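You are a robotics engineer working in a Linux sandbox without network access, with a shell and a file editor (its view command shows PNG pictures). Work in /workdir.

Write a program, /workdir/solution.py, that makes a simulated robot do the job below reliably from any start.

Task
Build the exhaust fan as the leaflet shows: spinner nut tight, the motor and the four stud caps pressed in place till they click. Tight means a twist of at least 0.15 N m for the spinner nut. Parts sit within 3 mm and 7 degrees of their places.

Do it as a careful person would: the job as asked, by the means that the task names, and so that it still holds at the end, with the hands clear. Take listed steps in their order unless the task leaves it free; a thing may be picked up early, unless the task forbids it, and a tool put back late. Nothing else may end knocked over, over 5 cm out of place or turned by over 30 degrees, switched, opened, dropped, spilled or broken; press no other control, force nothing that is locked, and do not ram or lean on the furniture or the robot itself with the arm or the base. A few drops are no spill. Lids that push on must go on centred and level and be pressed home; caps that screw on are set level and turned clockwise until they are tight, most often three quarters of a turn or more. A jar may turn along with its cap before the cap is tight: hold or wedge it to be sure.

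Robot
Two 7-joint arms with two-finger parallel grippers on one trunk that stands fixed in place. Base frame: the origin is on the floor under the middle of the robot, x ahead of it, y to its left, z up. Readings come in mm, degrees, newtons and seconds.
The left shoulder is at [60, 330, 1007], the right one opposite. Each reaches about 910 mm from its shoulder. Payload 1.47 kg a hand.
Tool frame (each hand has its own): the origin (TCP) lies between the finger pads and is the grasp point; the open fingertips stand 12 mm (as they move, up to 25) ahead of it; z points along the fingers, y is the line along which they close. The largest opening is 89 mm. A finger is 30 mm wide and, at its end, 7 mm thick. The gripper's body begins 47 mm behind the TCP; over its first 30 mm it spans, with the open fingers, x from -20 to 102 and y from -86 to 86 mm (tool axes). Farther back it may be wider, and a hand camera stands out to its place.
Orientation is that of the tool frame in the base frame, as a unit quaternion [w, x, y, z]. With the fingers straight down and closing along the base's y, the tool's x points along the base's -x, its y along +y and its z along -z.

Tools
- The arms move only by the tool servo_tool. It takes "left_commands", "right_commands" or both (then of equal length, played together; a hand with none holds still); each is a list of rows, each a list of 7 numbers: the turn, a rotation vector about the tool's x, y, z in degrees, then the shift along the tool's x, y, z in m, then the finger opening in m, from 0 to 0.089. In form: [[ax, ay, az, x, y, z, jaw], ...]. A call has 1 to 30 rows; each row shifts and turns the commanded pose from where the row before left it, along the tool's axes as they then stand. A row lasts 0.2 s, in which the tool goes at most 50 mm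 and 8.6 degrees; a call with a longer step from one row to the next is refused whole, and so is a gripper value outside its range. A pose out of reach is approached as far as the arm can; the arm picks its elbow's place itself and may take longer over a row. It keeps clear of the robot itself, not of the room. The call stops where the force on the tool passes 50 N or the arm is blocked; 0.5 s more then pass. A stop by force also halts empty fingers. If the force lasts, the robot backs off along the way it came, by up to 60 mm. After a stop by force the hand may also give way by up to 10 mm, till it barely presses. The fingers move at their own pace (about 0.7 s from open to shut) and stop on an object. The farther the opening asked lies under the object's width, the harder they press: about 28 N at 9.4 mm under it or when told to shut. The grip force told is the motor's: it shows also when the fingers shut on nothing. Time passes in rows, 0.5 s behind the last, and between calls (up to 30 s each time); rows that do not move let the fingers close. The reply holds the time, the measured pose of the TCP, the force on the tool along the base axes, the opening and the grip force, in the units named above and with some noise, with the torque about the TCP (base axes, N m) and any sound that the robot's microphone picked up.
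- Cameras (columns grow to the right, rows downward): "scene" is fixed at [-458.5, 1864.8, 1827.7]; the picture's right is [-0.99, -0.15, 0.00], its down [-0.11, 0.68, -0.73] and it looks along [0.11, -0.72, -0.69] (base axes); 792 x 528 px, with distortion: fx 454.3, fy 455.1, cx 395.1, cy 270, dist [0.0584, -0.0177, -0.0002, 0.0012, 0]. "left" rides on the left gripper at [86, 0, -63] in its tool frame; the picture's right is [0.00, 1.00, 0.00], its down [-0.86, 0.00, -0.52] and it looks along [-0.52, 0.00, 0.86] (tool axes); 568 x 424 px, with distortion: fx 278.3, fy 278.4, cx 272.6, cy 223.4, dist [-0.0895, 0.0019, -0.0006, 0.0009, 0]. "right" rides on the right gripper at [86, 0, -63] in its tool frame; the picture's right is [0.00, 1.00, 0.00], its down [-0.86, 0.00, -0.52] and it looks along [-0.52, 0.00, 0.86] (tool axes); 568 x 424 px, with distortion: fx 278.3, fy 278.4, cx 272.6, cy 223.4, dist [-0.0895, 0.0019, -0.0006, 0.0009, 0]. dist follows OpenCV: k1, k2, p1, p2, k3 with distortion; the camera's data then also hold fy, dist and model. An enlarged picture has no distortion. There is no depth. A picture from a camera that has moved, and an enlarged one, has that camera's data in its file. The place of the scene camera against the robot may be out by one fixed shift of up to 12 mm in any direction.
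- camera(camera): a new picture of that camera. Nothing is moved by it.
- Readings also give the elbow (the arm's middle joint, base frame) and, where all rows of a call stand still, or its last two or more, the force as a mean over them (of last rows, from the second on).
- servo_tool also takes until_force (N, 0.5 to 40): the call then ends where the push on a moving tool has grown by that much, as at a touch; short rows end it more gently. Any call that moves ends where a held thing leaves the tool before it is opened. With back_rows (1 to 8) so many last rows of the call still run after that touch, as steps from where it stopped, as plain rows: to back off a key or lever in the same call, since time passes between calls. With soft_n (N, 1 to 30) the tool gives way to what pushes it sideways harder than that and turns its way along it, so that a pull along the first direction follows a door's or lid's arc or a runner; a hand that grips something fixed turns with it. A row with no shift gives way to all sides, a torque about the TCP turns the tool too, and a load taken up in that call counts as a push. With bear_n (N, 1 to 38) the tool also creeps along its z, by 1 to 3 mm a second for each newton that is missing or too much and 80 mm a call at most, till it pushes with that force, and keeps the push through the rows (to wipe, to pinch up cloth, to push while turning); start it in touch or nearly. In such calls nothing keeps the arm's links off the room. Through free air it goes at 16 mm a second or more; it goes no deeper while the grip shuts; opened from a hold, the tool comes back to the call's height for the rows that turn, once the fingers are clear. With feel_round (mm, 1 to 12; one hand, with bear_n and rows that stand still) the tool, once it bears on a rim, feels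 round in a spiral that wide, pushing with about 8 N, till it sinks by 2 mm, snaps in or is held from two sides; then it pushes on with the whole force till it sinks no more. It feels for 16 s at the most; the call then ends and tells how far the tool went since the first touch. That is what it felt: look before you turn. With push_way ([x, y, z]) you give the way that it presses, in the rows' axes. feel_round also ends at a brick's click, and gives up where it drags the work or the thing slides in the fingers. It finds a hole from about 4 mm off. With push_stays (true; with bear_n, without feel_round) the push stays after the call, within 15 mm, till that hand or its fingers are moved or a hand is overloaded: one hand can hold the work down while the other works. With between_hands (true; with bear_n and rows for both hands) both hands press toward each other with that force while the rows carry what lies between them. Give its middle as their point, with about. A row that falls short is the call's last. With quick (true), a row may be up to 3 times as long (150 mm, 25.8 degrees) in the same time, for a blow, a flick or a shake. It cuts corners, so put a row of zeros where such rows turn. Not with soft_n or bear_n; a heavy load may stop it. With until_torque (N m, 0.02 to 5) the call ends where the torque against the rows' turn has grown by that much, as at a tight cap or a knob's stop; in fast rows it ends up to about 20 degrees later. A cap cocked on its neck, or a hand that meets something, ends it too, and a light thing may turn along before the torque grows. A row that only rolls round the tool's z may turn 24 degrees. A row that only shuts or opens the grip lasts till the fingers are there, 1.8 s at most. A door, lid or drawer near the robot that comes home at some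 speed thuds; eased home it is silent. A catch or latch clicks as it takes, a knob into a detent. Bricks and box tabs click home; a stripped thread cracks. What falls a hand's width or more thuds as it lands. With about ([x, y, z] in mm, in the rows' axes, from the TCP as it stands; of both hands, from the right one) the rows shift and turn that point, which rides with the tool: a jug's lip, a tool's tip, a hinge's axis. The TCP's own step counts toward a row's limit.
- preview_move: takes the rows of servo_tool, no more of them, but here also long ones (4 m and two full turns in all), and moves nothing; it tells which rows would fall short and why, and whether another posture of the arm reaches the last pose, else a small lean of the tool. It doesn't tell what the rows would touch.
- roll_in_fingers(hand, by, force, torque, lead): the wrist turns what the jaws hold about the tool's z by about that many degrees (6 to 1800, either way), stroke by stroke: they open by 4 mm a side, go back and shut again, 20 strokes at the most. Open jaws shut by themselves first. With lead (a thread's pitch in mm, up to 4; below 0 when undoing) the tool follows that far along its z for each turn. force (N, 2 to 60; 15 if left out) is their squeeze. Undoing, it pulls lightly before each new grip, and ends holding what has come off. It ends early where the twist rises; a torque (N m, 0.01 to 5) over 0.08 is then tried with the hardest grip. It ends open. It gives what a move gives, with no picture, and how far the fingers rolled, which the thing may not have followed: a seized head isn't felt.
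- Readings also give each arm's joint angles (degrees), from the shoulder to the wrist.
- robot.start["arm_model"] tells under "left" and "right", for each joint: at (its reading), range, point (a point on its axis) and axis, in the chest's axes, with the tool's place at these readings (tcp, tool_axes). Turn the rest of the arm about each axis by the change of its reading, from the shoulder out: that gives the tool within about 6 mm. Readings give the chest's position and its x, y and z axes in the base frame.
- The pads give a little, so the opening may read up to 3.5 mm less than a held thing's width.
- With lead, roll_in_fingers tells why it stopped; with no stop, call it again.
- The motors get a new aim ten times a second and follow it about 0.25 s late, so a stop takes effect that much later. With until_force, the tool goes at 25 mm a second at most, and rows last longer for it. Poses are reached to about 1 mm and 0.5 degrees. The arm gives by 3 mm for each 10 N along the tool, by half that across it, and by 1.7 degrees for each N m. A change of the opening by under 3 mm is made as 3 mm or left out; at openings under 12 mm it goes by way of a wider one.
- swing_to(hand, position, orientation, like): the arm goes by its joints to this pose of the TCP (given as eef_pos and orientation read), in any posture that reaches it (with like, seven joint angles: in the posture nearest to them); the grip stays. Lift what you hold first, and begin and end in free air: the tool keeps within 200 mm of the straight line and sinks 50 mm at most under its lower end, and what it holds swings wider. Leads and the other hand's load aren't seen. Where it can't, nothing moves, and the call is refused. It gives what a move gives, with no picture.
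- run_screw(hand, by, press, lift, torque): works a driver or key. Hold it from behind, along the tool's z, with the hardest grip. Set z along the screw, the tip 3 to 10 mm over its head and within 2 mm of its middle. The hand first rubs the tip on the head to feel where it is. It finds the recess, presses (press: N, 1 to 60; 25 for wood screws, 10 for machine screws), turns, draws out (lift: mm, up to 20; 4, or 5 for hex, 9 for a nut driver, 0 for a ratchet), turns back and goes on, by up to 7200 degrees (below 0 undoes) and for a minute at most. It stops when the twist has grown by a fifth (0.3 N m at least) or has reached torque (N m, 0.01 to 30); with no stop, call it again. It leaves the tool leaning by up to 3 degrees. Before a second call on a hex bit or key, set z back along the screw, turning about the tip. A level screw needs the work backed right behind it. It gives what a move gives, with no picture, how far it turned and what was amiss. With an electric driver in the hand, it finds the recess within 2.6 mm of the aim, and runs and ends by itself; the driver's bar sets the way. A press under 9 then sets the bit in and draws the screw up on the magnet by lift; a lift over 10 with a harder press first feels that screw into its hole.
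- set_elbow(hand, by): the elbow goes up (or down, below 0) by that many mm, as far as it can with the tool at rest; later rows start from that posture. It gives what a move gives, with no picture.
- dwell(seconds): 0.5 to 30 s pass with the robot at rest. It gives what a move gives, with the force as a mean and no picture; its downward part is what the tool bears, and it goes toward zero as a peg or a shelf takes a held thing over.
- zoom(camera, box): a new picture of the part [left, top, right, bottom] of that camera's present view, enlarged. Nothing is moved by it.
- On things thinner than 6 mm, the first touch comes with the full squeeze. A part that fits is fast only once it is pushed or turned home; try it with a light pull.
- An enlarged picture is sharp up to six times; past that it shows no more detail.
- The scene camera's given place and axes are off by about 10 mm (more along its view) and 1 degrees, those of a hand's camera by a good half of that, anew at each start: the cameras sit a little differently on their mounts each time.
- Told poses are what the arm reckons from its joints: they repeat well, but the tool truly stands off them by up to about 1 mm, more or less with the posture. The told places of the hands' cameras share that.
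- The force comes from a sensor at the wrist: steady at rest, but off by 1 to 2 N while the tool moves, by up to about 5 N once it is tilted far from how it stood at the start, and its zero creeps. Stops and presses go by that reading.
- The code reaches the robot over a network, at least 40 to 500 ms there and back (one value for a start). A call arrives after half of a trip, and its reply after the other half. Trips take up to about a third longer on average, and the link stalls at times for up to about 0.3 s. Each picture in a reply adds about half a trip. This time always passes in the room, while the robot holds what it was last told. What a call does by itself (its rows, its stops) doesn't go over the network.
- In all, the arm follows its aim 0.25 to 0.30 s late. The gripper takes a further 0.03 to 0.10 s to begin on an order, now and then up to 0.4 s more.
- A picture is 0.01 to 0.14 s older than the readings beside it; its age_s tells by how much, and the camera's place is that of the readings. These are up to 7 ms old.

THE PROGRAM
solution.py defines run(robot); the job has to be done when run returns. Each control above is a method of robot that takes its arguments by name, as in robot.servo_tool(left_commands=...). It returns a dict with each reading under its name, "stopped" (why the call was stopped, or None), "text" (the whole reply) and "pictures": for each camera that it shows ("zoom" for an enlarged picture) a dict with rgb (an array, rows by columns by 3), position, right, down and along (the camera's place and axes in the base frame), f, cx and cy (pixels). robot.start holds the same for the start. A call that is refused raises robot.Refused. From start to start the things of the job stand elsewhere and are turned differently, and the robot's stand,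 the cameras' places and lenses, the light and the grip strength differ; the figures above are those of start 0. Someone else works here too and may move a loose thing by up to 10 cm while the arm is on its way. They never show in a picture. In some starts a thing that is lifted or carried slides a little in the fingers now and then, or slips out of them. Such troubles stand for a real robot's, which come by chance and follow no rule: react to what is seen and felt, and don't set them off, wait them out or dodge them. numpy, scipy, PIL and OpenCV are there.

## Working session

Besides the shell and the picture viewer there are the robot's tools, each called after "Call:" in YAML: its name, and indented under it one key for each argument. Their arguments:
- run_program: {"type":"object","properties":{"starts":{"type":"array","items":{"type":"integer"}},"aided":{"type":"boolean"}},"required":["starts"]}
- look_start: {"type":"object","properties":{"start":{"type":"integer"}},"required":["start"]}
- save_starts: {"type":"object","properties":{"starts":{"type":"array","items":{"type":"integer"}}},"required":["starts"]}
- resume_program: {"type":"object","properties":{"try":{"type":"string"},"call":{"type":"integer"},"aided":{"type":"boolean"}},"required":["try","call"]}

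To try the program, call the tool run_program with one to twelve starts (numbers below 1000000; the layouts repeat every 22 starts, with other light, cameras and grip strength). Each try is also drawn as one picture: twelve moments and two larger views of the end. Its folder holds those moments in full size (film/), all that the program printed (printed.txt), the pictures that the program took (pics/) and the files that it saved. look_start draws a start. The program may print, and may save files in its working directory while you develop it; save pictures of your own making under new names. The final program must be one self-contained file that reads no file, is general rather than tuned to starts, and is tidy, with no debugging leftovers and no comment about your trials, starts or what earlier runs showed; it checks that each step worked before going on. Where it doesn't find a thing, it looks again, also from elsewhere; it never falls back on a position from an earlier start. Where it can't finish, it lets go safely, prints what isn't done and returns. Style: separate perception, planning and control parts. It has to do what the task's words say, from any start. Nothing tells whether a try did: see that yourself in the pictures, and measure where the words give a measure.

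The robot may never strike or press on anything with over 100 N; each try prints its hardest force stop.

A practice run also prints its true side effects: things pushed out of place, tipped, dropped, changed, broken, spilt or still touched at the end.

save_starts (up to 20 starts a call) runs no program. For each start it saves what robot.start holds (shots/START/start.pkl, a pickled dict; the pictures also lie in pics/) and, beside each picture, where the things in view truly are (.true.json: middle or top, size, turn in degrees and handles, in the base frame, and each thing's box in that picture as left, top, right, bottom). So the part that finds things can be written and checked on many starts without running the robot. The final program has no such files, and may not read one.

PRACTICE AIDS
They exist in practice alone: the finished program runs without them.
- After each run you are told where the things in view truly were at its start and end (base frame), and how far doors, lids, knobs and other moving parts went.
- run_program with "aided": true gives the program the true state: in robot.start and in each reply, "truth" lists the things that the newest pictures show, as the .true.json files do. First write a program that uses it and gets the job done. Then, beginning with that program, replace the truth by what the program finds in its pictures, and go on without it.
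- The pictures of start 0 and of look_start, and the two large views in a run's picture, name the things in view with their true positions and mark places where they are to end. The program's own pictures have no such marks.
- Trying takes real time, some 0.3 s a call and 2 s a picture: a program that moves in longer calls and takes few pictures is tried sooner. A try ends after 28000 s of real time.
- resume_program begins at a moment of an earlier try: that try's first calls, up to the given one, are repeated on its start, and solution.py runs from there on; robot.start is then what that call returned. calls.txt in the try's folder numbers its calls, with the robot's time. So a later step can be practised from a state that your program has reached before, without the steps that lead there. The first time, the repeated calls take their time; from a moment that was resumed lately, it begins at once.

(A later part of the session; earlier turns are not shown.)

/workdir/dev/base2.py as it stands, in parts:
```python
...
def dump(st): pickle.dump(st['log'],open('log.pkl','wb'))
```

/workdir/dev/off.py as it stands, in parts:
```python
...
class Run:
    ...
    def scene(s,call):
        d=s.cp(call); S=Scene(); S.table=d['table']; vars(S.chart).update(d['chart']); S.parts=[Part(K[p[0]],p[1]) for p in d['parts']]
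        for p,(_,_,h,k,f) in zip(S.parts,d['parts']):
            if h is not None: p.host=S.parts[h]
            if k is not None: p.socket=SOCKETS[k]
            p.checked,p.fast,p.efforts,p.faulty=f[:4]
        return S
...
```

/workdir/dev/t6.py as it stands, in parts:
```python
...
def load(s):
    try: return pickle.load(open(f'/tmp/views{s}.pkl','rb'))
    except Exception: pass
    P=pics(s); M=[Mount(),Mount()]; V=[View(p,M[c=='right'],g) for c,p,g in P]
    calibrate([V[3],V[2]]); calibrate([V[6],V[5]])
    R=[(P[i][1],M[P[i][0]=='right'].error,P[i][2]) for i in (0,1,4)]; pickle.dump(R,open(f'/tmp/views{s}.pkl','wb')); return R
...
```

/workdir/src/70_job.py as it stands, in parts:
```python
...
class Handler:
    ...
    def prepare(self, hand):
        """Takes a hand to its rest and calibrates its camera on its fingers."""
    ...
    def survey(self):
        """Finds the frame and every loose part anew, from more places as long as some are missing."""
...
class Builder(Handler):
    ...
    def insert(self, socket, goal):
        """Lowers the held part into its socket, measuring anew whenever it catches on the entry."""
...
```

```bash
cd /workdir && cat src/70_job.py
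```

```text
# ======================================================================================
# Control: moving about, looking around and handling parts
# ======================================================================================

STATIONS = [("left", 360), ("right", -180), ("left", 100), ("right", -40), ("left", 230), ("right", -400),
            ("left", 580)]


@dataclass
class Load:
    """A part in a hand; `hold` is the tool's pose in the part's frame, `origin` where the part was taken."""

    hand: Hand
    part: Part
    hold: np.ndarray
    origin: np.ndarray

    @property
    def pose(self):
        return self.hand.pose @ inverse(self.hold)

    @property
    def held(self):
        return any(grip.width - 4 < self.hand.gap < grip.width + 2 for grip in self.part.kind.grips)

    def check(self):
        if not self.held:
            raise Setback(f"the {self.part.kind.name} is not in the fingers")


class Handler:
    def __init__(self, robot):
        self.left, self.right = Hand(robot, "left"), Hand(robot, "right")
        self.hands = {"left": self.left, "right": self.right}
        self.scene = Scene()
        self.load = None

    def prepare(self, hand):
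        """Takes a hand to its rest and calibrates its camera on its fingers."""
        hand.swing_to_rest()
        for tilt in (20, 5, 35):
            hand.move(pose(hand.rest[:3, 3], axes=attitude(0, tilt)))
            views = []
            for opening in (30, 80):
                hand.grip(opening)
                hand.play([hand.row()])
                tips = list(product((-16, 16), (-opening / 2 - 10, opening / 2 + 10), (-5, tip_reach(opening))))
                views.append(hand.look(carry(hand.pose, tips), 15))
            if calibrate(views):
                return

    def withdraw(self, hand):
        if flat_distance(hand.position, hand.rest[:3, 3]) > 20 or hand.position[2] < self.scene.table + 130:
            hand.lift(max(0.0, self.scene.table + 140 - hand.position[2]), step=25)
            hand.move(hand.rest)
            if np.abs(hand.reading("joint angles")[[0, 2]]).max() > 15:
                hand.swing_to_rest()

    def travel(self, hand, target, opening=None):
        """Takes the empty hand to a pose, over everything on the table, once the other hand is out of the way."""
        self.withdraw(self.right if hand is self.left else self.left)
        height = travel_level(hand.position, target[:3, 3], 50, 70, self.scene.obstacles())
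        if hand.position[2] < height - 1:
            hand.lift(height - hand.position[2], step=25)
        hand.go(shifted(target, UP * max(0.0, height - target[2, 3])), opening=opening)
        if target[2, 3] < height - 1:
            hand.go(target, step=20)

    def overlook(self, side, y):
        """Takes a camera straight above the table; gives its whole view, which goes into the chart."""
        hand, scene = self.hands[side], self.scene
        self.travel(hand, viewpoint([670, y, scene.table], 310, 0, CAMERA_PITCH), opening=FULL_OPENING)
        view = hand.look()
        if hand.mount.wood_warmth is None:
            measure_wood(view, scene.table)
        scene.chart.add(view, scene.table)
        return view

    def find_frame(self):
        scene = self.scene
        for side, y in STATIONS[2:5]:
            rough = search_frame(self.overlook(side, y), scene.table)
            if scene.frame is None:
                scene.parts.append(Part(FRAME, level(facing(FRAME, rough.pose))))
            frame = scene.frame
            frame.local = level(facing(FRAME, rough.pose, yaw_of(frame.pose)))
            body = sight_frame(self.hands[side], frame, scene.others(frame))
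            if body.support > GOOD_FIT:
                frame.local, scene.table = level(body.pose), body.pose[2, 3]
                return
        raise Setback("the frame is not seen")

    def survey(self):
        """Finds the frame and every loose part anew, from more places as long as some are missing."""
        scene = self.scene
        scene.forget_loose()
        self.find_frame()
        for number, (side, y) in enumerate(STATIONS):
            if number >= 2 and not scene.missing():
                break
            hand, middle = self.hands[side], [680, y, scene.table]
            self.overlook(side, y)
            for opening in (FULL_OPENING, 0):
                hand.grip(opening)
                view = hand.look(carry(pose(middle), oblong(180, 220, 0)))
                scene.chart.add(view, scene.table)
                self.name_patches(hand, view)

    def name_patches(self, hand, view):
        """Looks closely at each patch of a view that may be a missing part."""
        scene = self.scene
        for colour in (ORANGE, GREY):
            for area, point in unexplained(view, colour, scene, 280):
                kinds = [kind for kind in scene.missing() if kind.colour is colour and may_be(kind, area)]
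                known = any(flat_distance(point, part.corners.mean(axis=0)) < 12 for part in scene.parts
                            if part.kind in kinds and part.socket is None)
                if kinds and not known:
                    close = hand.look([point], 125 if GUARD in kinds else 35 + np.sqrt(area) / 2)
                    part = identify(close, close.project(point), kinds, scene)
                    if part:
                        scene.parts.append(part)

    def pick(self, hand, part, transfer):
        """Grips a loose part."""
        kind, grip, others = part.kind, transfer.grip, self.scene.others(part)

        def above(height):
            return settled(part.pose) @ pose(UP * (kind.height - grip.floor + height)) @ transfer.hold

        self.travel(hand, above(50), opening=70)
        self.scene.note(part, sight_standing(hand, part, others, 12))
        hand.go(above(6), 20, grip.width + FINGER_PLAY)
        self.scene.note(part, sight_closely(hand, part, others))
        if not hand.move(settled(part.pose) @ transfer.hold, step=5, guard=8):
            raise Setback(f"the fingers don't get down beside the {kind.name}")
        hand.grip(0)
        self.load = Load(hand, part, inverse(part.pose) @ hand.pose, part.pose)
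        self.load.check()

    def take_across(self, place):
        """Carries the held part to a pose, just clear of what stands on the way."""
        load = self.load
        hand, target = load.hand, place @ load.hold
        corners = carry(place, load.part.shape.corners) - target[:3, 3]
        hanging = hand.position[2] - load.pose[2, 3] + 8
        radius = max(np.hypot(*corners[:, :2].T).max(), hand.gap / 2 + 25)
        height = travel_level(hand.position, target[:3, 3], hanging, radius, self.scene.obstacles(load.part))
        height = max(height, target[2, 3])
        if hand.position[2] < height - 1:
            hand.go(shifted(hand.pose, UP * (height - hand.position[2])), step=10, keep_roll=True)
            load.check()
        hand.go(shifted(target, UP * (height - target[2, 3])), step=25)
        load.check()
        if target[2, 3] < height - 1:
            hand.go(target, step=10)
            load.check()

    def measure_hold(self):
        load = self.load
        self.scene.note(load.part, sight_held(load.hand, load.part, load.hold))
        load.hold = inverse(load.part.pose) @ load.hand.pose

    def put_down(self, place):
        load = self.load
        self.take_across(shifted(place, UP * 20))
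        with suppress(Setback):
            self.measure_hold()
        load.hand.move(shifted(place @ load.hold, -UP), step=4, guard=10)
        load.part.local = level(load.pose) @ load.part.kind.rest[0]
        self.let_go()

    def let_go(self):
        hand, part = self.load.hand, self.load.part
        self.load = None
        hand.ease()
        hand.grip(hand.gap + FINGER_PLAY)
        hand.lift(max(20.0, part.corners[:, 2].max() + 35 - hand.position[2]), step=15)

    def free_hands(self):
        """Puts back what is held and takes both hands up, away from the table."""
        if self.load and self.load.held:
            with suppress(Setback):
                self.put_down(self.load.origin)
        if self.load and self.load.held:
            self.load.hand.move(shifted(self.load.hand.pose, -UP * 150), step=5, keep_roll=True, guard=6)
            self.let_go()
        self.load = None
        for hand in self.hands.values():
            hand.ease()
            if hand.opening == 0 and hand.gap > 2:
                hand.grip(hand.gap + FINGER_PLAY)
            self.withdraw(hand)


# ======================================================================================
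# Control: building the fan
# ======================================================================================

PLACE_TOLERANCE, LEAN_TOLERANCE = 3.0, 10.0
HUB_PLAY = 2.5
NUT_TORQUE, NUT_PITCH = 0.22, 1.0
PRESSES = [(25, 0), (40, 0), (48, 1.5), (48, -1.5)]     # force, and how far ahead of the part's middle
NUDGES = [np.zeros(3)] * 2 + [0.8 * direction(angle) for angle in (180, 0, 120, 300, 240, 60)]
MOST_EFFORTS = 3
MOST_SETBACKS = 5           # at any one step


class Builder(Handler):
    def draw_near(self):
        """Draws the frame by its ring to where the left hand can work on it upright."""
        hand, scene = self.left, self.scene
        for _ in range(2):
            plan = plan_drag(scene)
            if plan is None or scene.fitted(VANE):
                return
            tool, shift = plan
            self.travel(hand, shifted(tool, UP * 20), opening=20)
            if not hand.move(tool, step=5, guard=8):
                raise Setback("the fingers don't get down over the frame's ring")
            if hand.grip(0) < 1.5:
                raise Setback("the frame's ring is not in the fingers")
            start = hand.position
            hand.move(shifted(hand.pose, shift), step=5, keep_roll=True, guard=20)
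            scene.frame.local = shifted(scene.frame.local, (hand.position - start) * [1, 1, 0])
            hand.ease()
            hand.grip(20)
            hand.lift(30)
            self.travel(hand, shifted(inspection_pose(scene.frame.position), UP * 60), opening=FULL_OPENING)
            scene.note(scene.frame, sight_frame(hand, scene.frame, scene.others(scene.frame)))

    def fetch(self, socket):
        """Gets a part for a socket into the left hand; gives the pose that it is to take."""
        for _ in range(4):
            part, side, transfer = choose_part(self.scene, socket)
            self.pick(self.hands[side], part, transfer)
            if side == "left":
                return transfer.goal
            self.put_down(transfer.goal)
        raise Setback(f"the {socket.kind.name} stays out of the left hand's reach")

    def insert(self, socket, goal):
        """Lowers the held part into its socket, measuring anew whenever it catches on the entry."""
        load, scene = self.load, self.scene
        hand, part, host = load.hand, load.part, scene.first(socket.host)
        local = level(inverse(host.pose) @ goal)
        for nudge in NUDGES:
            above = shifted(host.pose @ local, UP * (socket.entry + 22))
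            self.take_across(shifted(above, peek_offset(part.kind, above @ load.hold)))
            self.measure_hold()
            body = fit_host(hand.look(socket_surroundings(host, socket), 6), host, scene)
            scene.note(host, body)
            mouth = level(body.pose @ shifted(local, UP * socket.entry))
            home = shifted(mouth @ load.hold, attitude(heading_of(hand.pose)) @ nudge - UP * socket.entry)
            for height, step in ((socket.entry + 14, 10), (socket.entry + 7, 4)):
                hand.go(shifted(home, UP * height), step)
            clicks = hand.clicks
            if hand.move(shifted(home, UP * (socket.entry + 2.5)), step=2.5, guard=6):
                hand.move(shifted(home, UP * socket.release), step=2.5, guard=6)
            load.check()
            height = hand.position[2] - home[2, 3]
            if height < socket.caught:
                part.host, part.socket, part.local = host, socket, local
                part.fast = hand.clicks > clicks
                self.let_go()
                return part
            hand.lift(socket.entry + 22 - height)
        raise Setback(f"the {part.kind.name} does not go in")

    def inspect(self, part):
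        """Looks at a fitted part and what it sits on; gives how high it is over its place, or None if it is off it."""
        hand, scene = self.left, self.scene
        self.travel(hand, inspection_pose(part.position), opening=FULL_OPENING)
        view = hand.look(np.vstack([carry(part.pose, oblong(45, 45, 0)), part.corners]), 6)
        for base in [scene.frame, *([part.host] if part.kind is VANE else [])]:
            seen = fit_host(view, base, scene)
            scene.note(base, seen)
        body = fit_seated(view, part, scene.others(part))
        off = departure(body.pose, seen.pose @ inverse(base.pose) @ part.pose)
        if part.fast:
            return off[2] if body.support > GOOD_FIT else 0.0
        if body.support < GOOD_FIT:
            part.come_loose(part.pose)
            raise Setback(f"the {part.kind.name} is not seen in its place")
        if np.hypot(*off[:2]) > PLACE_TOLERANCE or lean_of(body.pose) > LEAN_TOLERANCE or off[2] > part.socket.caught:
            part.come_loose(body.pose)
            return None
        return off[2]

    def press_home(self, part, presses, rise):
        """Presses a part with the fingertips, harder each time; tells whether it clicked."""
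        hand, tool = self.left, shifted(plan_thumb(self.scene, part), UP * rise)
        self.travel(hand, shifted(tool, UP * 14), opening=part.socket.thumb.width)
        clicks = hand.clicks
        for force, ahead in presses:
            hand.move(shifted(tool, UP * 3 + ahead * direction(heading_of(tool))), step=5, guard=5)
            hand.press(force)
            hand.ease()
            hand.lift(6)
            if hand.clicks > clicks:
                break
        hand.lift(34)
        return hand.clicks > clicks

    def turn_hub_back(self):
        """Turns the hub, with the fingertips on a vane, back to the way it faced when it was put on."""
        hand, scene, hub = self.left, self.scene, self.scene.first(HUB)
        for _ in range(2):
            turn = -wrap(yaw_of(hub.local), HUB.symmetry)
            if abs(turn) < HUB_PLAY:
                return
            vane = min(scene.fitted(VANE), key=lambda part: flat_distance(part.position, SHOULDERS["left"]))
            tool = plan_thumb(scene, vane)
            self.travel(hand, shifted(tool, UP * 14), opening=0)
            hand.move(shifted(tool, -UP * 3), step=2.5, guard=3)
            hand.move(hub.pose @ pose(-UP, turn) @ inverse(hub.pose) @ hand.pose, step=1, keep_roll=True, guard=10)
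            hand.lift(35)
            if self.inspect(vane) is None:
                raise Setback("a vane has come off its tab")

    def tighten(self, nut, rise):
        """Screws the nut down; tells whether it is tight."""
        hand, grip = self.left, NUT.grips[0]
        upright = pose(nut.position + UP * rise, bearing(nut.position - SHOULDERS["left"]))
        tool = upright @ grasp_pose(grip, 0, 0)
        self.travel(hand, shifted(tool, UP * 25), opening=grip.width + FINGER_PLAY)
        if not hand.move(tool, step=5, guard=8):
            raise Setback("the fingers don't get down beside the spinner nut")
        if abs(hand.grip(0) - grip.width) > 4:
            raise Setback("the spinner nut is not in the fingers")
        tight = hand.screw_down(NUT_TORQUE, NUT_PITCH)
        hand.grip(grip.width + FINGER_PLAY + 6)
        hand.lift(35)
        return tight

    def complete(self, socket):
        """Fills a socket and works on its part till it is seen to be home and, if need be, is fast."""
        for _ in range(2 * MOST_EFFORTS + 2):
            part = self.scene.occupant(socket)
            if part is None:
                self.draw_near()
                if socket.kind is NUT:
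                    self.turn_hub_back()
                part = self.insert(socket, self.fetch(socket))
            if part.checked:
                return
            rise = self.inspect(part)
            if rise is None:
                continue
            if socket.fastening == "screw" and rise > 2:
                part.fast = False
            if (part.fast if socket.fastening else rise < 1.5) or part.efforts >= MOST_EFFORTS:
                part.checked = True
                part.faulty = not part.fast if socket.fastening else rise > PLACE_TOLERANCE
                return
            part.efforts += 1
            if socket.fastening == "screw":
                part.fast = self.tighten(part, rise)
            elif socket.fastening == "click":
                part.fast = self.press_home(part, PRESSES, rise)
            else:
                self.press_home(part, [(5 + 5 * part.efforts, 0)], rise)
        raise Setback(f"the {socket.name} does not stay in its place")

    def recover(self):
        """Frees the hands; parts that nothing holds in place yet are to be looked at again."""
        self.free_hands()
        nut = self.scene.occupant(next(socket for socket in SOCKETS if socket.kind is NUT))
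        for part in self.scene.parts:
            if part.kind is VANE and nut is None:
                part.checked = False

    def build(self):
        for hand in self.hands.values():
            self.prepare(hand)
        setbacks = Counter()
        while max(setbacks.values(), default=0) < MOST_SETBACKS:
            try:
                self.survey()
                for socket in SOCKETS:
                    self.complete(socket)
                return
            except Setback as setback:
                print(f"Looking again: {setback}.")
                setbacks[len(self.unfinished())] += 1
                self.recover()

    def unfinished(self):
        parts = {socket.name: self.scene.occupant(socket) for socket in SOCKETS}
        return [name for name, part in parts.items() if part is None or not part.checked or part.faulty]


def run(robot):
    builder = Builder(robot)
    try:
        builder.build()
    except robot.Refused as refusal:
        print(f"The robot refused a move: {refusal}")
    builder.free_hands()
    unfinished = builder.unfinished()
    print(f"Not done: {', '.join(unfinished)}." if unfinished else "The fan is built.")
```

```bash
cd /workdir && cat dev/hook.py dev/off.py dev/st.py dev/lg.sh dev/pics.py dev/ov.py dev/sub.py; ls; ls dev; df -h . | tail -1
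```

```text
"""dev: logging hooks round the real code"""
import lib
from lib import *
np.set_printoptions(suppress=True,linewidth=200)
LOG=open('log.txt','w'); N=[0]; CALLS=[0]
def log(*a): print(*a,file=LOG,flush=True)
class Tap:
    def __init__(s,robot,first=0):
        s._r=robot; s.start=robot.start; s.Refused=robot.Refused; s.log=[('start',{},dict(robot.start))]; CALLS[0]=first
    def __getattr__(s,name):
        f=getattr(s._r,name)
        def call(**kw):
            r=f(**kw); CALLS[0]+=1
            s.log.append((name,kw,{k:v for k,v in r.items() if name=='zoom' or k!='pictures'}))
            if name!='zoom':
                sd=kw.get('hand') or ('left' if 'left_commands' in kw else 'right'); rows=kw.get(sd+'_commands',[])
                T=pose(r[sd+'_eef_pos'],axes=Rotation.from_quat(np.roll(r[sd+'_orientation'],-1)).as_matrix())
                extra=[l for l in r['text'].split('\n') if l.strip() and not l.startswith(('left_','right_','clock','chest','left j','right j','stops so far'))]
                log(f"{CALLS[0]:4d} {r['clock']:6.1f} {sd[0]} {name[:5]}{len(rows):2d}",{k:v for k,v in kw.items() if 'comm' not in k and k!='hand'} or '',r[sd+'_eef_pos'],'h%.1f t%.1f'%(heading_of(T),180-lean_of(T)),'F',r[sd+'_wrist_force'],'M',r[sd+'_moment'],'g',r[sd+'_finger_gap'],' | '.join(dict.fromkeys(extra))[:300])
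            return r
        return call
    def save(s): pickle.dump(s.log,open('rec.pkl','wb'))
NAMES={id(k.shape):k.name.split()[-1] for k in (FRAME,MOTOR,HUB,VANE,NUT,GUARD,CAP)}
def keep(v,bodies,hiding=(),label=''):
    Image.fromarray(overlay(v,bodies,hiding,k=1,label=f'{CALLS[0]} {label} '+' '.join('%.2f'%b.support for b in bodies))).save(f'o{CALLS[0]:04d}_{N[0]:03d}_{label}.jpg',quality=88); N[0]+=1
_register,_refine=lib.register,lib.refine; DEPTH=[0]
def report(view,body,hiding,who):
    n=NAMES.get(id(body.shape),'?')
    log(f'       SEE {who} {n} {body.support:.2f}',body.pose[:3,3].round(2).tolist(),'yaw %.1f lean %.1f'%(yaw_of(body.pose),lean_of(body.pose)),'d',departure(body.pose,body.prior).round(1).tolist()); keep(view,[body],hiding,who+'_'+n)
def register(view,body,radius,variants=(np.eye(4),),hiding=()):
    DEPTH[0]+=1; r=_register(view,body,radius,variants,hiding); DEPTH[0]-=1
    report(view,r,hiding,sys._getframe(1).f_code.co_name.replace('sight_','')); return r
_identify=lib.identify
def identify(view,pixel,kinds,scene):
    t=time.time(); p=_identify(view,pixel,kinds,scene)
    if p: b=Body(p.shape,p.pose,(.1,.1,.1,.1,.1,.1)); _refine([(view,[b],[])],(2.5,)); report(view,b,[],'identify')
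    else: log('       SEE identify nothing',[k.name for k in kinds],view.on_level(pixel,750).round(0)); keep(view,[],label='nothing')
    return p
lib.register,lib.identify=register,identify
KINDS={'exhaust fan frame':FRAME,'blade hub':HUB,'orange fan vane':VANE,'wire guard':GUARD,'square motor':MOTOR,'spinner nut':NUT,'stud cap':CAP}
def truth_scene(scene,start):
    T=list({(t['name'],*t['centre']):t for f in glob.glob(f'/workdir/shots/{start}/pics/*.true.json') for t in json.load(open(f))['things']}.values()); scene.table=740.; rims=[]
    for t in T:
        P=pose([*t['centre'][:2],744],t['yaw'])
        if t['name'] in KINDS:
            k=KINDS[t['name']]
            if k is VANE: P=P@pose([-24,0,0])
            if k is FRAME: P[2,3]=740
            scene.parts.append(Part(k,P))
        else:
            if 'tray' in t['name']: scene.chart.trays.append(np.float32(carry(P,oblong(t['size'][0]/2-2,t['size'][1]/2-2,0))[:,:2]))
    C=scene.chart.CELLS; scene.chart.bare[:]=(cKDTree(scene.obstacles()[:,:2]).query(C)[0]>4)&(C[...,0]>484)&np.array([[scene.chart.floor_at(c)==0 for c in r] for r in C])
def checkpoint(B,name):
    h=B.left; h.play([h.row()]); K=list(KINDS.values())
    d=dict(call=CALLS[0],hands=[(vars(h.mount),h.offset,h.opening,h.aim) for h in B.hands.values()],table=B.scene.table,chart=vars(B.scene.chart),
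           parts=[(K.index(p.kind),p.local,None if p.host is None else B.scene.parts.index(p.host),None if p.socket is None else SOCKETS.index(p.socket),(p.checked,p.fast,p.efforts,p.faulty)) for p in B.scene.parts],
           start={k:B.left.robot.start[k] for k in ('pictures','arm_model')})
    pickle.dump(d,open(f'cp_{CALLS[0]}.pkl','wb')); log('CHECKPOINT',name,CALLS[0])
def restore(robot,path):
    d=pickle.load(open(path,'rb')); robot.start.update(d['start']); tap=Tap(robot,d['call']); B=Builder(tap); K=list(KINDS.values())
    for h,(m,o,op,sa) in zip(B.hands.values(),d['hands']): vars(h.mount).update(m); h.offset,h.opening,h.aim=o,op,sa
    B.scene.table=d['table']; vars(B.scene.chart).update(d['chart']); B.scene.parts=[Part(K[p[0]],p[1]) for p in d['parts']]
    for p,(_,_,h,s,f) in zip(B.scene.parts,d['parts']):
        if h is not None: p.host=B.scene.parts[h]
        if s is not None: p.socket=SOCKETS[s]
        p.checked,p.fast,p.efforts,p.faulty=f
    return B
def _wrap(name,before=None,after=None):
    f=getattr(Builder,name)
    def g(self,*a):
        if before: before(self,*a)
        try: r=f(self,*a)
        except Setback as e: log('SETBACK in',name,e); raise
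        if after: after(self,r,*a)
        return r
    setattr(Builder,name,g)
def _cp(B,socket):
    p=B.scene.occupant(socket)
    if not(p and p.checked): checkpoint(B,socket.name)
_wrap('complete',_cp); _wrap('survey',lambda B:checkpoint(B,'survey'),lambda B,r:log('SURVEYED table %.1f missing'%B.scene.table,[k.name for k in B.scene.missing()],'trays',len(B.scene.chart.trays)))
_wrap('inspect',None,lambda B,r,p:log('INSPECTED',p.kind.name,r if r is None else round(r,1)))
_wrap('pick',lambda B,h,p,t:log('PICK',h.side,p.kind.name,p.position.round(0),'lean %.0f cost %.1f tilt %.0f'%(lean_of(p.pose),t.cost,180-lean_of(t.hold)),t.grip.floor,t.grip.centre))
_check=Load.check
def check(self):
    f=sys._getframe(1)
    if f.f_code.co_name=='insert':
        v=f.f_locals; h=self.hand; e=rotation(-UP*heading_of(h.pose))@(h.position-v['home'][:3,3])+v['nudge']*[1,-1,1]
        log('INSERT',v['socket'].name,'in' if e[2]<v['socket'].caught else 'MISS','ahead %.2f left %.2f up %.1f'%tuple(e),'heading %.0f'%heading_of(h.pose))
    _check(self)
Load.check=check
def main(robot):
    tap=Tap(robot)
    try: lib.run(tap)
    finally: tap.save()
def resume(robot,path,survey=False):
    B=restore(robot,path); B.prepare=lambda h:None; real=B.survey
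    if not survey: B.survey=lambda:setattr(B,'survey',real)
    try: B.build(); B.free_hands(); print('not done:',B.unfinished())
    finally: B.left.robot.save()
def truth(B,names,side='left'):
    r=B.left.robot.zoom(camera=side,box=[0,0,568,424]); B.left.robot.log[-1]=('zoomT',{},r if False else dict(B.left.reply))
    return {t['name']:t for t in r.get('truth',[]) if t['name'] in names}
def tshow(B,*names):
    T=truth(B,names); log('       TRUE',*[(n.split()[-1],t['centre'],t.get('yaw'),t.get('tilt')) for n,t in T.items()]); return T
"""dev: offline access to a run"""
import os,sys; sys.path.insert(0,'/workdir/dev')
from lib import *
np.set_printoptions(suppress=True,linewidth=200,precision=2)
K=[FRAME,HUB,VANE,GUARD,MOTOR,NUT,CAP]
class Run:
    def __init__(s,name):
        s.dir=glob.glob(f'/workdir/runs/{name}*')[0]; s.L=pickle.load(open(s.dir+'/rec.pkl','rb'))
        s.cps=sorted(int(f.split('_')[-1][:-4]) for f in glob.glob(s.dir+'/cp_*.pkl'))
        first=[l for l in open(s.dir+'/log.txt') if l[:4].strip().isdigit()][0]; n=next(i for i,e in enumerate(s.L) if i and e[0]!='zoom'); s.first=int(first[:4])-n
    def cp(s,call): return pickle.load(open(f'{s.dir}/cp_{call}.pkl','rb'))
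    def scene(s,call):
        d=s.cp(call); S=Scene(); S.table=d['table']; vars(S.chart).update(d['chart']); S.parts=[Part(K[p[0]],p[1]) for p in d['parts']]
        for p,(_,_,h,k,f) in zip(S.parts,d['parts']):
            if h is not None: p.host=S.parts[h]
            if k is not None: p.socket=SOCKETS[k]
            p.checked,p.fast,p.efforts,p.faulty=f[:4]
        return S
    def view(s,call):
        n,kw,r=s.L[call-s.first]; assert n=='zoom',n; side=kw['camera']; m=Mount(); vars(m).update(s.cp(s.cps[-1])['hands'][side=='right'][0])
        gap=next(e[2][side+'_finger_gap'] for e in s.L[call-s.first::-1] if side+'_finger_gap' in e[2])
        return View(r['pictures']['zoom'],m,gap)
"""dev: one-screen summary of runs"""
import sys,glob,re
for d in sorted(sum([glob.glob(f'/workdir/runs/{a}*') for a in sys.argv[1:]],[])):
    out=[]; n=0; low=[]
    for l in open(d+'/log.txt'):
        if l[:4].strip().isdigit():
            n=int(l[:4])
            m=re.search(r"'until_force': (\d\d)",l)
            if 'heard' in l: out.append('[%s%s]'%(re.search(r'heard: ([^|]*)',l).group(1).strip()[:24],' '+m.group(1) if m else ''))
            if 'passed its limit' in l or 'blocked' in l: out.append(f'!!STOP@{n}')
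            if 'leav' in l or 'left the' in l: out.append(f'!!LEFT@{n}')
            if ' roll_' in l and 'N m' in l: out.append('{'+','.join(re.findall(r'([\d.]+) N m',l))+'}')
        elif l.startswith('CHECKPOINT'): out.append('\n  '*(l.split()[1] in('survey','spinner','motor') or 'vane 1' in l)+'| '+''.join(l.split()[1:-1]).replace('stud','').replace('spinner','')+'@'+l.split()[-1])
        elif l.startswith('INSERT'): out.append('ok' if ' in ' in l else 'MISS')
        elif l.startswith('INSPECTED'): out.append(l.split()[-1])
        elif l.startswith('PICK'): out.append(l.split()[1][0].upper())
        elif l.startswith('SETBACK') and 'in complete' in l or 'SETBACK in survey' in l: out.append(f'<<{n} '+l.split(' ',3)[3].strip()+'>>')
        elif l.startswith('SURVEYED') and '[]' not in l: out.append(l[l.index('missing'):].strip())
        elif ' SEE ' in l and 'nothing' not in l:
            w=l.split(); s=float(w[3])
            if s<0.62: low.append(f'{w[1][:8]}.{w[2]}@{n}:{s}')
    print(d.split('/')[-1],' '.join(out)); print('   low:',' '.join(low[:14]),len(low))
#!/bin/bash
# usage: lg.sh run from to  -> condensed log
sed -e 's/stopped in row/STOP/; s/(\(left\|right\) hand): the force on the tool changed by as much as was asked.*//; s/ servo/ s/; s/until_force/uf/' /workdir/runs/$1*/log.txt | awk -v a=${2:-0} -v b=${3:-99999} '{ if ($1 ~ /^[0-9]+$/) n=$1; if (n>=a && n<=b) print }' | if [ -z "$4" ]; then grep -v " s.*F \[-\?[0-3]\.., -\?[0-3]\.., -\?[0-3]\..\].* g [0-9.]* $"; else cat; fi | cut -c1-${W:-200}
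"""dev: sheet of overlays: run:lo:hi[:pattern] ..."""
import sys,glob
from PIL import Image
cols,sc=int(sys.argv[1]),float(sys.argv[2]); F=[]
for a in sys.argv[3:]:
    r,lo,hi,*p=a.split(':'); F+=[f for f in sorted(glob.glob(f'/workdir/runs/{r}/o*.jpg')) if int(lo)<=int(f.split('/')[-1][1:5])<=int(hi) and (not p or p[0] in f)]
w,h=int(568*sc),int(424*sc); W=Image.new('RGB',(w*cols,h*((len(F)+cols-1)//cols)))
for k,f in enumerate(F): W.paste(Image.open(f).resize((w,h),Image.LANCZOS),(k%cols*w,k//cols*h))
W.save('/tmp/v.png'); print(len(F))
import sys,glob
from PIL import Image
d=sys.argv[1]; lo,hi=int(sys.argv[2]),int(sys.argv[3]); cols=int(sys.argv[4]) if len(sys.argv)>4 else 4; sc=float(sys.argv[5]) if len(sys.argv)>5 else .8
pat=sys.argv[6] if len(sys.argv)>6 else ''
F=[f for f in sorted(glob.glob(f'/workdir/runs/{d}*/o*.jpg')) if lo<=int(f.split('/')[-1][1:5])<=hi and pat in f]
w,h=int(568*sc),int(424*sc); W=Image.new('RGB',(w*cols,h*((len(F)+cols-1)//cols)))
for k,f in enumerate(F): W.paste(Image.open(f).resize((w,h),Image.LANCZOS),(k%cols*w,k//cols*h))
W.save('/tmp/v.png'); print(len(F))
def sub(p,*pairs):
    p=p if p.startswith('/') else '/workdir/src/'+p
    s=open(p).read()
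    for a,b in zip(pairs[::2],pairs[1::2]):
        assert a in s,(p,a); s=s.replace(a,b)
    open(p,'w').write(s)
def between(p,a,b,new):
    p=p if p.startswith('/') else '/workdir/src/'+p
    s=open(p).read(); i=s.index(a); j=s.index(b,i+1) if b else len(s)
    open(p,'w').write(s[:i]+new+s[j:])
dev
pics
runs
shots
solution.py
src
start0
summ.py
__pycache__
base.py
base2.py
cal0.py
ex.py
fitL.pkl
fitL.py
fitL2.pkl
fitL2.py
fitP.py
fitR.pkl
fitR.py
fitR2.pkl
fitR2.py
fitgeo.py
hook.py
jit.py
lg.sh
lib.py
log.txt
models0.py
mont.py
off.py
ov.py
pics.py
st.py
sub.py
t1.py
t2.py
t2b.py
t3.py
t4.py
t5.py
t6.py
t7.py
t8.py
t9.py
tp.py
vis.py
/dev/vda        252G  5.4G   76G   7% /
```

```bash
cd /workdir && cat dev/lib.py; ls runs | tail -20; python dev/st.py 026
```

```text
"""dev: loads the src pieces into one namespace, with recording and drawing helpers"""
import glob,pickle,sys,os,time,json
from PIL import Image
SRC=''.join(open(f).read() for f in sorted(glob.glob('/workdir/src/*.py')))
open('/tmp/built_%d.py'%os.getuid(),'w').write(SRC)
exec(compile(SRC,'/tmp/built_%d.py'%os.getuid(),'exec'))
def overlay(view,bodies,hiding=(),k=2,label=None):
    im=cv2.resize(view.rgb,None,fx=k,fy=k,interpolation=cv2.INTER_CUBIC).copy()
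    for b in bodies:
        o=Outline(view,b,[x for x in (*bodies,*hiding) if x is not b])
        if len(o.index)==0: continue
        off,cl=o.match(2.5)
        for p,a,c in zip(o.pixels,off,cl):
            col=(0,255,0) if abs(a)<1.5 and c>.4 else (255,0,255)
            cv2.circle(im,(int(((p[0]+.5)*k-.5)*16),int(((p[1]+.5)*k-.5)*16)),9*k,col,-1,cv2.LINE_AA,4)
    if label: cv2.putText(im,label,(4,14*k),0,.45*k,(255,255,0),k)
    return im
def sheet(ims,cols,out='/tmp/v.png',scale=1):
    h=max(i.shape[0] for i in ims);w=max(i.shape[1] for i in ims)
    W=np.zeros((h*((len(ims)+cols-1)//cols),w*cols,3),np.uint8)
    for k,i in enumerate(ims): W[k//cols*h:k//cols*h+i.shape[0],k%cols*w:k%cols*w+i.shape[1]]=i
    if scale!=1: W=cv2.resize(W,None,fx=scale,fy=scale,interpolation=cv2.INTER_AREA)
    Image.fromarray(W).save(out)
class Recorder:
    def __init__(s,robot):
        s._r=robot; s.start=robot.start; s.Refused=robot.Refused; s.log=[('start',{},dict(robot.start))]
    def __getattr__(s,name):
        f=getattr(s._r,name)
        def call(**kw):
            r=f(**kw); s.log.append((name,kw,dict(r))); return r
        return call
    def save(s): pickle.dump(s.log,open('rec.pkl','wb'))
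def fmt(T): return f'{T[:3,3].round(2).tolist()} rv{rotation_vector(T).round(1).tolist()}'
def show(h,tag=''):
    r=h.reply; s=h.side
    extra=[l for l in r['text'].split('\n') if not (l.startswith(('left_','right_','clock','chest','left j','right j')))]
    print(f'{tag:10s}',r['clock'],s[0],h.position.round(1).tolist(),'h%.1f'%heading_of(h.pose),'t%.1f'%(180-lean_of(h.pose)),'F',r[s+'_wrist_force'],'M',r[s+'_moment'],'gap',h.gap,r[s+'_grip_force'],' | '.join(dict.fromkeys(extra))[:330])
016_start0
017_start0
018_start0
019_start0
020_start0
021_start0
022_start0
023_start0
024_start1
025_start1
025_start2
025_start3
026_start0
026_start10
026_start4
026_start5
026_start6
026_start7
026_start8
026_start9
026_start0 
  | survey@17 
  | motor@52 R L MISS ok 1.4 [snap 25] 0.1 | hub@111 R L ok -0.6 
  | vane1@151 L ok 0.3 | vane2@175 R L ok 0.4 | vane3@217 R L ok 4.4 0.3 | vane4@269 R L ok 5.5 0.3 | vane5@323 R L ok 0.7 
  | nut@364 <<364 no way to take the spinner nut>> 
  | survey@369 
  | vane1@394 0.5 | vane2@400 0.4 | vane3@405 0.4 | vane4@410 0.5 | vane5@415 0.6 
  | nut@420 <<420 no way to take the spinner nut>> 
  | survey@423 
  | vane1@447 0.4 | vane2@453 0.4 | vane3@458 0.5 | vane4@463 0.4 | vane5@468 0.7 
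  | nut@473 <<473 no way to take the spinner nut>> 
  | survey@476 
  | vane1@502 0.5 | vane2@508 0.4 | vane3@513 0.2 | vane4@518 0.4 | vane5@523 0.6 
  | nut@528 <<528 no way to take the spinner nut>> 
  | survey@531 
  | vane1@556 0.5 | vane2@562 0.4 | vane3@567 0.3 | vane4@572 0.4 | vane5@577 0.6 
  | nut@582 <<582 no way to take the spinner nut>>
   low:  0
026_start10 
  | survey@17 
  | motor@51 <<57 the frame's ring is not in the fingers>> 
  | survey@60 
  | motor@94 R L ok 0.9 [snap 25] -0.2 | hub@143 R L MISS ok -0.7 
  | vane1@191 R L ok 4.1 0.3 | vane2@243 R L ok 0.2 | vane3@284 R L ok 2.7 0.1 | vane4@336 R L ok 4.0 0.0 | vane5@389 R L ok <<430 the vane is not seen in its place>> 
  | survey@434 missing ['vane'] trays 2 
  | vane1@509 0.3 | vane2@513 0.2 | vane3@518 0.1 | vane4@523 0.1 | vane5@528 <<528 no loose vane is seen>> 
  | survey@531 missing ['vane'] trays 2 
  | vane1@606 0.2 | vane2@610 0.3 | vane3@615 0.1 | vane4@620 0.1 | vane5@625 <<625 no loose vane is seen>> 
  | survey@628 missing ['vane'] trays 2 
  | vane1@703 0.3 | vane2@707 0.2 | vane3@712 0.1 | vane4@717 0.1 | vane5@722 <<722 no loose vane is seen>> 
  | survey@725 missing ['vane'] trays 2 
  | vane1@800 0.2 | vane2@804 0.2 | vane3@809 -0.0 | vane4@814 0.1 | vane5@819 <<819 no loose vane is seen>>
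   low: fit_seat.vane@430:0.29 1
026_start4 
  | survey@18 
  | motor@51 R L ok 1.3 [snap 25] 0.3 | hub@101 R L ok -0.7 
  | vane1@142 L ok 0.4 | vane2@166 L ok 2.9 0.2 | vane3@201 L ok 4.4 0.2 | vane4@236 R L ok 0.3 | vane5@279 R L ok 0.4 
  | nut@319 R L ok 6.2 0.4 | guard@376 L ok -0.4 | cap1@398 L ok 0.9 [snap 25] 0.5 | cap2@434 L ok 1.7 [snap 25] -0.4 | cap3@470 L ok 1.0 [snap 25] -0.0 | cap4@506 L ok 1.3 [snap 25] -0.1
   low: held.vane@290:0.58 held.cap@445:0.61 2
026_start5 
  | survey@17 
  | motor@51 R L ok 1.4 [snap 25] 0.0 | hub@117 R L ok -0.4 
  | vane1@156 L MISS ok 0.4 | vane2@190 R L MISS ok 4.6 0.4 | vane3@252 R L ok 5.3 0.3 | vane4@303 R L ok 5.2 0.2 | vane5@356 R L ok 0.4 
  | nut@397 R L ok 6.1 0.4 | guard@452 L ok -0.2 | cap1@474 L ok 0.6 [snap 25] -0.6 | cap2@509 L ok 1.2 [snap 25] -0.2 | cap3@545 L ok 1.1 [snap 25] -0.1 | cap4@581 L ok 0.8 [snap 25] -0.3
   low:  0
026_start6 
  | survey@17 
  | motor@55 R L ok 1.5 [snap 25] 0.3 | hub@121 R L ok 0.0 
  | vane1@161 L ok 3.4 0.4 | vane2@196 L ok 4.5 0.3 | vane3@231 L ok 0.0 | vane4@255 R L ok 3.5 0.3 | vane5@309 R L ok 0.5 
  | nut@353 0.4 0.4 R L MISS ok 6.1 0.4 | guard@438 L <<447 the guard is not seen where it should be>> 
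  | survey@459 | guard@482 L ok -0.0 | cap1@506 L ok 1.0 [snap 25] -0.4 | cap2@541 L ok 0.6 [snap 25] -0.4 | cap3@577 L ok 1.1 [snap 25] -0.1 | cap4@612 L ok 1.2 [snap 25] 0.1
   low: held.hub@132:0.53 held.vane@266:0.47 held.guard@447:0.5 held.guard@451:0.51 4
026_start7 
  | survey@18 
  | motor@91 R L ok 1.2 [snap 25] 0.2 | hub@155 R L ok -0.7 
  | vane1@195 R L ok 2.6 0.3 | vane2@247 R L MISS ok 0.1 | vane3@297 R L ok 0.1 | vane4@337 R L ok 6.3 0.1 | vane5@389 <<389 no way to take the vane>> 
  | survey@392 
  | vane1@462 0.4 | vane2@466 0.2 | vane3@471 0.1 | vane4@476 0.1 | vane5@481 <<481 no way to take the vane>> 
  | survey@484 
  | vane1@558 0.4 | vane2@562 0.2 | vane3@567 -0.0 | vane4@572 0.1 | vane5@577 <<577 no way to take the vane>> 
  | survey@580 
  | vane1@606 0.4 | vane2@612 0.2 | vane3@617 0.1 | vane4@622 0.1 | vane5@627 R L ok 0.4 
  | nut@670 R L ok 6.2 0.3 | guard@726 L ok -0.2 | cap1@748 L ok 0.6 [snap 25] -0.4 | cap2@784 L ok 1.0 [snap 25] -0.0 | cap3@820 L ok 1.7 [snap 25] 0.2 | cap4@856 L ok 1.1 [snap 25] 0.2
   low: identify.guard@86:0.57 identify.cap@398:0.58 identify.cap@398:0.61 identify.guard@457:0.58 identify.guard@553:0.6 held.cap@795:0.61 6
026_start8 
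  | survey@17 missing ['guard'] trays 2 
  | motor@100 <<100 no way to take the motor>> 
  | survey@103 
  | motor@136 <<136 no way to take the motor>> 
  | survey@139 
  | motor@172 <<172 no way to take the motor>> 
  | survey@175 
  | motor@207 <<207 no way to take the motor>> 
  | survey@210 
  | motor@300 <<300 no way to take the motor>>
   low: identify.vane@23:0.61 identify.cap@23:0.56 identify.guard@109:0.57 identify.nut@161:0.61 identify.guard@181:0.56 identify.nut@196:0.59 identify.vane@216:0.61 identify.nut@241:0.61 8
026_start9 
  | survey@17 
  | motor@56 R L ok 1.4 [snap 40] 0.2 | hub@123 R <<130 the fingers don't get down beside the hub>> 
  | survey@134 | hub@172 R L MISS ok -0.7 
  | vane1@220 L ok 3.6 0.3 | vane2@255 R L ok -0.1 | vane3@295 R L ok 0.0 | vane4@335 R L ok 0.0 | vane5@379 R L ok 0.4 
  | nut@419 <<419 no way to take the spinner nut>> 
  | survey@424 
  | vane1@450 0.4 | vane2@456 0.2 | vane3@461 0.1 | vane4@466 0.1 | vane5@471 0.4 
  | nut@476 <<476 no way to take the spinner nut>> 
  | survey@479 
  | vane1@508 0.4 | vane2@514 0.2 | vane3@519 0.1 | vane4@524 0.1 | vane5@529 0.4 
  | nut@534 <<534 no way to take the spinner nut>> 
  | survey@538 
  | vane1@568 0.3 | vane2@574 0.1 | vane3@579 0.0 | vane4@584 0.0 | vane5@589 0.4 
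  | nut@594 <<594 no way to take the spinner nut>> 
  | survey@597 
  | vane1@627 0.3 | vane2@633 0.2 | vane3@638 0.2 | vane4@643 0.1 | vane5@648 0.4 
  | nut@653 <<653 no way to take the spinner nut>>
   low:  0
```

```bash
cd /workdir && grep -il "leav\|left the\|thud\|not in the fingers" runs/*/log.txt runs/*/printed.txt 2>/dev/null; grep -h -i "leav\|left the\|thud" runs/*/log.txt runs/*/printed.txt 2>/dev/null | cut -c1-330 | head -20; ls runs/026_start6 | grep -v "^o0\|^cp_"; cat runs/026_start6/printed.txt | tail
```

```text
runs/018_start0/log.txt
runs/026_start10/log.txt
runs/018_start0/printed.txt
runs/026_start10/printed.txt
 389  821.1 l servo14  [751.6, 57.2, 883.0] h-42.5 t25.0 F [0.1, 0.0, 0.2] M [-0.01, 0.04, -0.02] g 0.0 stopped in row 14 (left hand): the held thing left the tool; the commanded pose is now the measured one
calls.txt
film
film.png
log.txt
pics
printed.txt
rec.pkl
solution.py
Looking again: the guard is not seen where it should be.
The fan is built.
```

```bash
cd /workdir && for r in 025_start1 025_start2 025_start3 026_start0 026_start4 026_start5 026_start6 026_start7 026_start8 026_start9 026_start10; do echo $r; grep "SEE held" runs/$r/log.txt | awk '{n=$3; $1=$2=$3=""; print n,$0}' | sed 's/\[[0-9]*\.[0-9]*, [-0-9.]*, [0-9.]*\] yaw.*lean [0-9.]* d//' | awk -F'[][,]' '{ if ($4*$4>1.5 || $7*$7>2 || $5*$5>6 || $6*$6>6) print "   ",$0 }'; done
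```

```text
025_start1
    vane    0.92  [-0.6, 0.0, -0.6, -3.1, -2.0, -0.2]
    vane    0.66  [0.1, -0.7, 2.0, -1.9, 1.4, 2.3]
    cap    0.60  [-0.4, 0.4, -2.1, -2.4, -2.8, 0.1]
    cap    0.56  [0.1, -1.3, -1.4, 2.0, -3.2, 0.0]
025_start2
    vane    0.92  [-0.1, 0.4, -1.5, -1.5, -2.3, -0.2]
    vane    0.69  [-0.4, -0.2, -0.5, -1.3, -2.5, 2.1]
    vane    0.73  [-0.0, 0.1, 0.1, -2.7, 1.6, 1.5]
025_start3
    vane    0.94  [-0.3, -0.0, -1.9, 0.0, 0.1, -0.2]
026_start0
    motor    0.76  [-0.0, 0.0, -4.2, 0.1, -0.0, -0.0]
    hub    0.80  [0.2, 0.0, -1.7, 1.3, -1.2, 0.2]
    vane    0.87  [0.2, 0.5, -0.6, -1.8, -2.9, 0.4]
    vane    0.74  [0.2, -0.4, -0.3, -1.2, -1.9, 1.6]
    vane    0.86  [-0.4, -0.2, 0.2, -2.4, -2.7, 1.5]
    vane    0.71  [-0.6, 0.1, -0.2, -3.3, -0.1, 1.2]
026_start4
    vane    0.87  [-0.3, -0.1, -0.0, 2.9, -3.5, 0.6]
    vane    0.89  [0.2, 0.0, -0.9, 4.1, 0.9, 0.0]
    vane    0.81  [-0.4, 0.6, -0.3, -2.5, 2.2, -0.4]
    guard    0.82  [-0.1, 0.1, -1.3, 0.1, -1.0, -0.3]
026_start5
    motor    0.86  [-0.2, 0.0, -1.6, 0.0, 0.1, 0.1]
    vane    0.74  [-0.4, 0.4, -0.6, -2.7, 1.9, 1.5]
    vane    0.72  [-0.2, 0.2, 0.0, -2.2, 1.7, 1.7]
026_start6
    vane    0.86  [-0.1, -0.3, -0.4, 1.7, -3.5, 0.1]
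    vane    0.47  [-0.5, 0.2, -0.5, -1.2, -4.7, 0.6]
    guard    0.50  [-0.2, 0.2, -4.5, -0.4, -0.1, 0.6]
    guard    0.51  [0.2, 0.2, -4.4, -0.4, -0.3, 1.0]
026_start7
    vane    0.94  [-0.2, 0.3, -0.4, -2.8, 2.1, 0.5]
    cap    0.61  [-0.4, -0.2, -1.3, 0.1, 0.2, 0.1]
026_start8
026_start9
    vane    0.95  [-0.5, -0.1, -0.6, -2.8, -2.6, -0.2]
    vane    0.78  [-0.6, 0.0, -0.4, -1.2, -2.3, 1.9]
    vane    0.69  [-0.8, -0.2, -1.2, -1.3, -1.5, -1.5]
    vane    0.73  [-0.6, 1.1, -1.1, -2.4, 1.6, 2.1]
026_start10
    motor    0.83  [-0.0, 0.0, -5.2, -0.0, 0.2, 0.1]
    vane    0.67  [-0.2, -0.4, -1.5, -1.8, -2.2, -0.2]
```

```bash
cd /workdir && W=230 dev/lg.sh 018_start0 365 400 all | tail -42; ls shots | tr '\n' ' '; ls runs/026_start8/pics | head -5; cat runs/026_start8/calls.txt | sed -n 18,26p | cut -c1-200
```

```text
 365  783.6 l s11  [698.9, 105.2, 906.6] h-12.4 t0.9 F [0.2, -0.4, -0.7] M [0.05, 0.05, -0.01] g 27.5 
 366  785.2 l s 3  [699.3, 105.6, 881.3] h-11.9 t0.5 F [0.4, 0.0, -0.6] M [-0.02, 0.07, 0.0] g 27.5 
       SEE held guard 0.70 [699.57, 106.56, 804.55] yaw -87.1 lean 0.6 d [0.3, -0.0, -0.5, -0.1, -0.8, -0.1]
       SEE fit_host frame 0.88 [699.87, 105.92, 739.64] yaw -87.2 lean 0.1 d [0.4, -0.2, -0.5, -0.1, 0.1, -0.0]
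 369  788.5 l s 1  [700.7, 104.5, 874.8] h-11.9 t0.4 F [0.3, -0.3, -0.6] M [0.02, 0.05, -0.01] g 27.5 
 370  790.0 l s 3  [700.1, 105.2, 864.9] h-12.4 t0.3 F [0.1, -0.5, -0.9] M [0.06, 0.03, -0.01] g 27.5 
 371  791.2 l s 1  [700.3, 104.5, 863.4] h-11.9 t0.6 F [0.2, -0.6, -0.7] M [0.05, 0.05, 0.0] g 27.5 
 372  793.1 l s 9 {'uf': 6} [701.2, 104.4, 861.6] h-11.9 t0.3 F [-0.2, -0.4, 0.8] M [0.16, 0.04, 0.07] g 27.5 STOP 5 
 373  794.4 l s 1  [699.9, 105.1, 861.5] h-11.9 t0.3 F [0.2, -0.5, 0.1] M [0.07, 0.05, 0.0] g 40.0 
 374  795.9 l s 2  [701.1, 104.8, 881.4] h-11.9 t0.3 F [0.2, -0.3, 0.2] M [0.04, 0.04, 0.0] g 40.0 
 375  797.0 l s 1  [700.3, 105.3, 891.9] h-11.9 t0.3 F [0.7, -0.2, 0.1] M [0.01, 0.13, -0.01] g 40.0 
 376  798.7 l s 1  [703.3, 104.1, 892.2] h-19.5 t0.3 F [0.1, -0.1, 0.4] M [0.01, 0.02, -0.01] g 88.7 
 377  800.4 l s 3  [702.9, 104.7, 848.7] h-19.5 t0.3 F [0.1, -0.3, 0.3] M [0.03, 0.03, 0.0] g 88.7 
       SEE fit_host frame 0.81 [700.13, 105.83, 739.64] yaw -87.2 lean 0.1 d [0.3, -0.1, -0.5, -0.0, 0.1, 0.0]
       SEE fit_seated guard 0.56 [700.38, 105.54, 777.91] yaw -87.2 lean 0.4 d [0.2, -0.3, 11.8, 0.1, 0.4, 0.0]
 379  803.0 l s 1  [702.9, 104.5, 848.9] h-19.5 t0.3 F [0.3, -0.4, 0.3] M [0.05, 0.06, 0.01] g 88.7 
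CHECKPOINT studcap1 379
 380  804.4 l s 2  [701.8, 103.3, 891.2] h-19.5 t0.3 F [0.4, -0.2, -0.4] M [0.0, 0.05, 0.01] g 88.7 
 381  806.8 l s 7  [582.5, 347.7, 894.0] h-0.2 t25.4 F [0.0, -0.2, 0.1] M [0.02, -0.01, 0.0] g 70.0 
 382  808.3 l s 3  [583.7, 348.5, 836.8] h0.0 t25.1 F [-0.1, -0.2, 0.2] M [0.02, 0.0, 0.01] g 70.0 
       SEE standing cap 0.66 [589.95, 350.18, 744.66] yaw -86.3 lean 0.4 d [-1.0, 1.2, 0.7, 0.0, -0.4, 3.7]
 384  810.5 l s 3  [583.0, 348.4, 794.9] h4.1 t24.5 F [0.2, 0.0, 0.1] M [-0.02, 0.03, -0.01] g 28.1 
       SEE closely cap 0.52 [590.05, 350.45, 744.67] yaw -86.4 lean 0.6 d [0.1, 0.3, 0.0, 0.1, -0.2, -0.1]
 386  812.8 l s 4 {'uf': 8} [582.1, 348.5, 775.0] h3.7 t25.0 F [-0.1, -0.2, -0.1] M [0.01, -0.03, 0.0] g 28.1 
 387  814.2 l s 1  [581.9, 348.4, 775.2] h3.6 t25.5 F [-0.2, -0.2, 0.4] M [0.05, 0.02, 0.01] g 16.0 
 388  817.4 l s11  [582.2, 348.9, 881.2] h3.7 t25.1 F [0.1, -0.2, -0.3] M [0.02, 0.01, 0.01] g 16.0 
 389  821.1 l s14  [751.6, 57.2, 883.0] h-42.5 t25.0 F [0.1, 0.0, 0.2] M [-0.01, 0.04, -0.02] g 0.0 STOP 14 (left hand): the held thing left the tool; the commanded pose is now the measured one
0 1 10 11 12 13 14 15 16 17 18 19 2 20 21 22 23 3 4 5 6 7 8 9 000_left.json
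000_left.png
000_right.json
000_right.png
000_scene.json
18 21.4 s servo_tool
19 21.5 s zoom
20 23.7 s zoom
21 26.2 s servo_tool
22 26.3 s zoom
23 27.1 s servo_tool
24 27.2 s zoom
25 27.3 s zoom
26 29.0 s zoom
```

```bash
mkdir -p /tmp/rp && cd /workdir && cat > dev/mkid.py <<'EOF'
"""dev: replays runs offline and stores the arguments of every identify call"""
import os,sys; os.chdir('/tmp/rp'); sys.path.insert(0,'/workdir/dev')
import hook,lib
from lib import *
hook.keep=lambda *a,**k:None
K=[FRAME,HUB,VANE,GUARD,MOTOR,NUT,CAP]
class Done(Exception): pass
class Replay:
    class Refused(Exception): pass
    def __init__(s,L): s.L=L; s.i=0; s.start=L[0][2]
    def __getattr__(s,name):
        def call(**kw):
            s.i+=1
            if s.i>=len(s.L) or s.L[s.i][0]!=name: raise Done
            return s.L[s.i][2]
        return call
out=[]
for d in sorted(sum([glob.glob(f'/workdir/runs/{a}*') for a in sys.argv[2:]],[])):
    R=Replay(pickle.load(open(d+'/rec.pkl','rb'))); real=hook._identify
    def ident(view,pixel,kinds,scene):
        out.append(dict(run=d.split('/')[-1],call=R.i,pixel=pixel,kinds=[K.index(k) for k in kinds],table=scene.table,trays=list(scene.chart.trays),parts=[(K.index(p.kind),p.pose) for p in scene.parts]))
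        return real(view,pixel,kinds,scene)
    lib.identify=ident
    B=Builder(R)
    try:
        for h in B.hands.values(): B.prepare(h)
        B.survey()
    except Done: print('diverged')
    print(d,R.i,len(out),flush=True)
pickle.dump(out,open(sys.argv[1],'wb'))
EOF
(time python dev/mkid.py /tmp/id_a.pkl 025 026_start0 026_start10 026_start4 > /tmp/a.txt 2>&1 &) ; time python dev/mkid.py /tmp/id_b.pkl 026_start5 026_start6 026_start7 026_start8 026_start9; sleep 20; cat /tmp/a.txt
```

```text
/workdir/runs/026_start5 50 16
/workdir/runs/026_start6 54 36
/workdir/runs/026_start7 90 67
/workdir/runs/026_start8 99 92
/workdir/runs/026_start9 55 113
/workdir/runs/025_start1 51 16
/workdir/runs/025_start2 49 31
/workdir/runs/025_start3 52 48
/workdir/runs/026_start0 51 65
/workdir/runs/026_start10 50 81
/workdir/runs/026_start4 50 96
real	5m59.567s
user	5m54.748s
sys	0m0.715s

real	6m23.129s
user	6m39.576s
sys	0m0.709s
```

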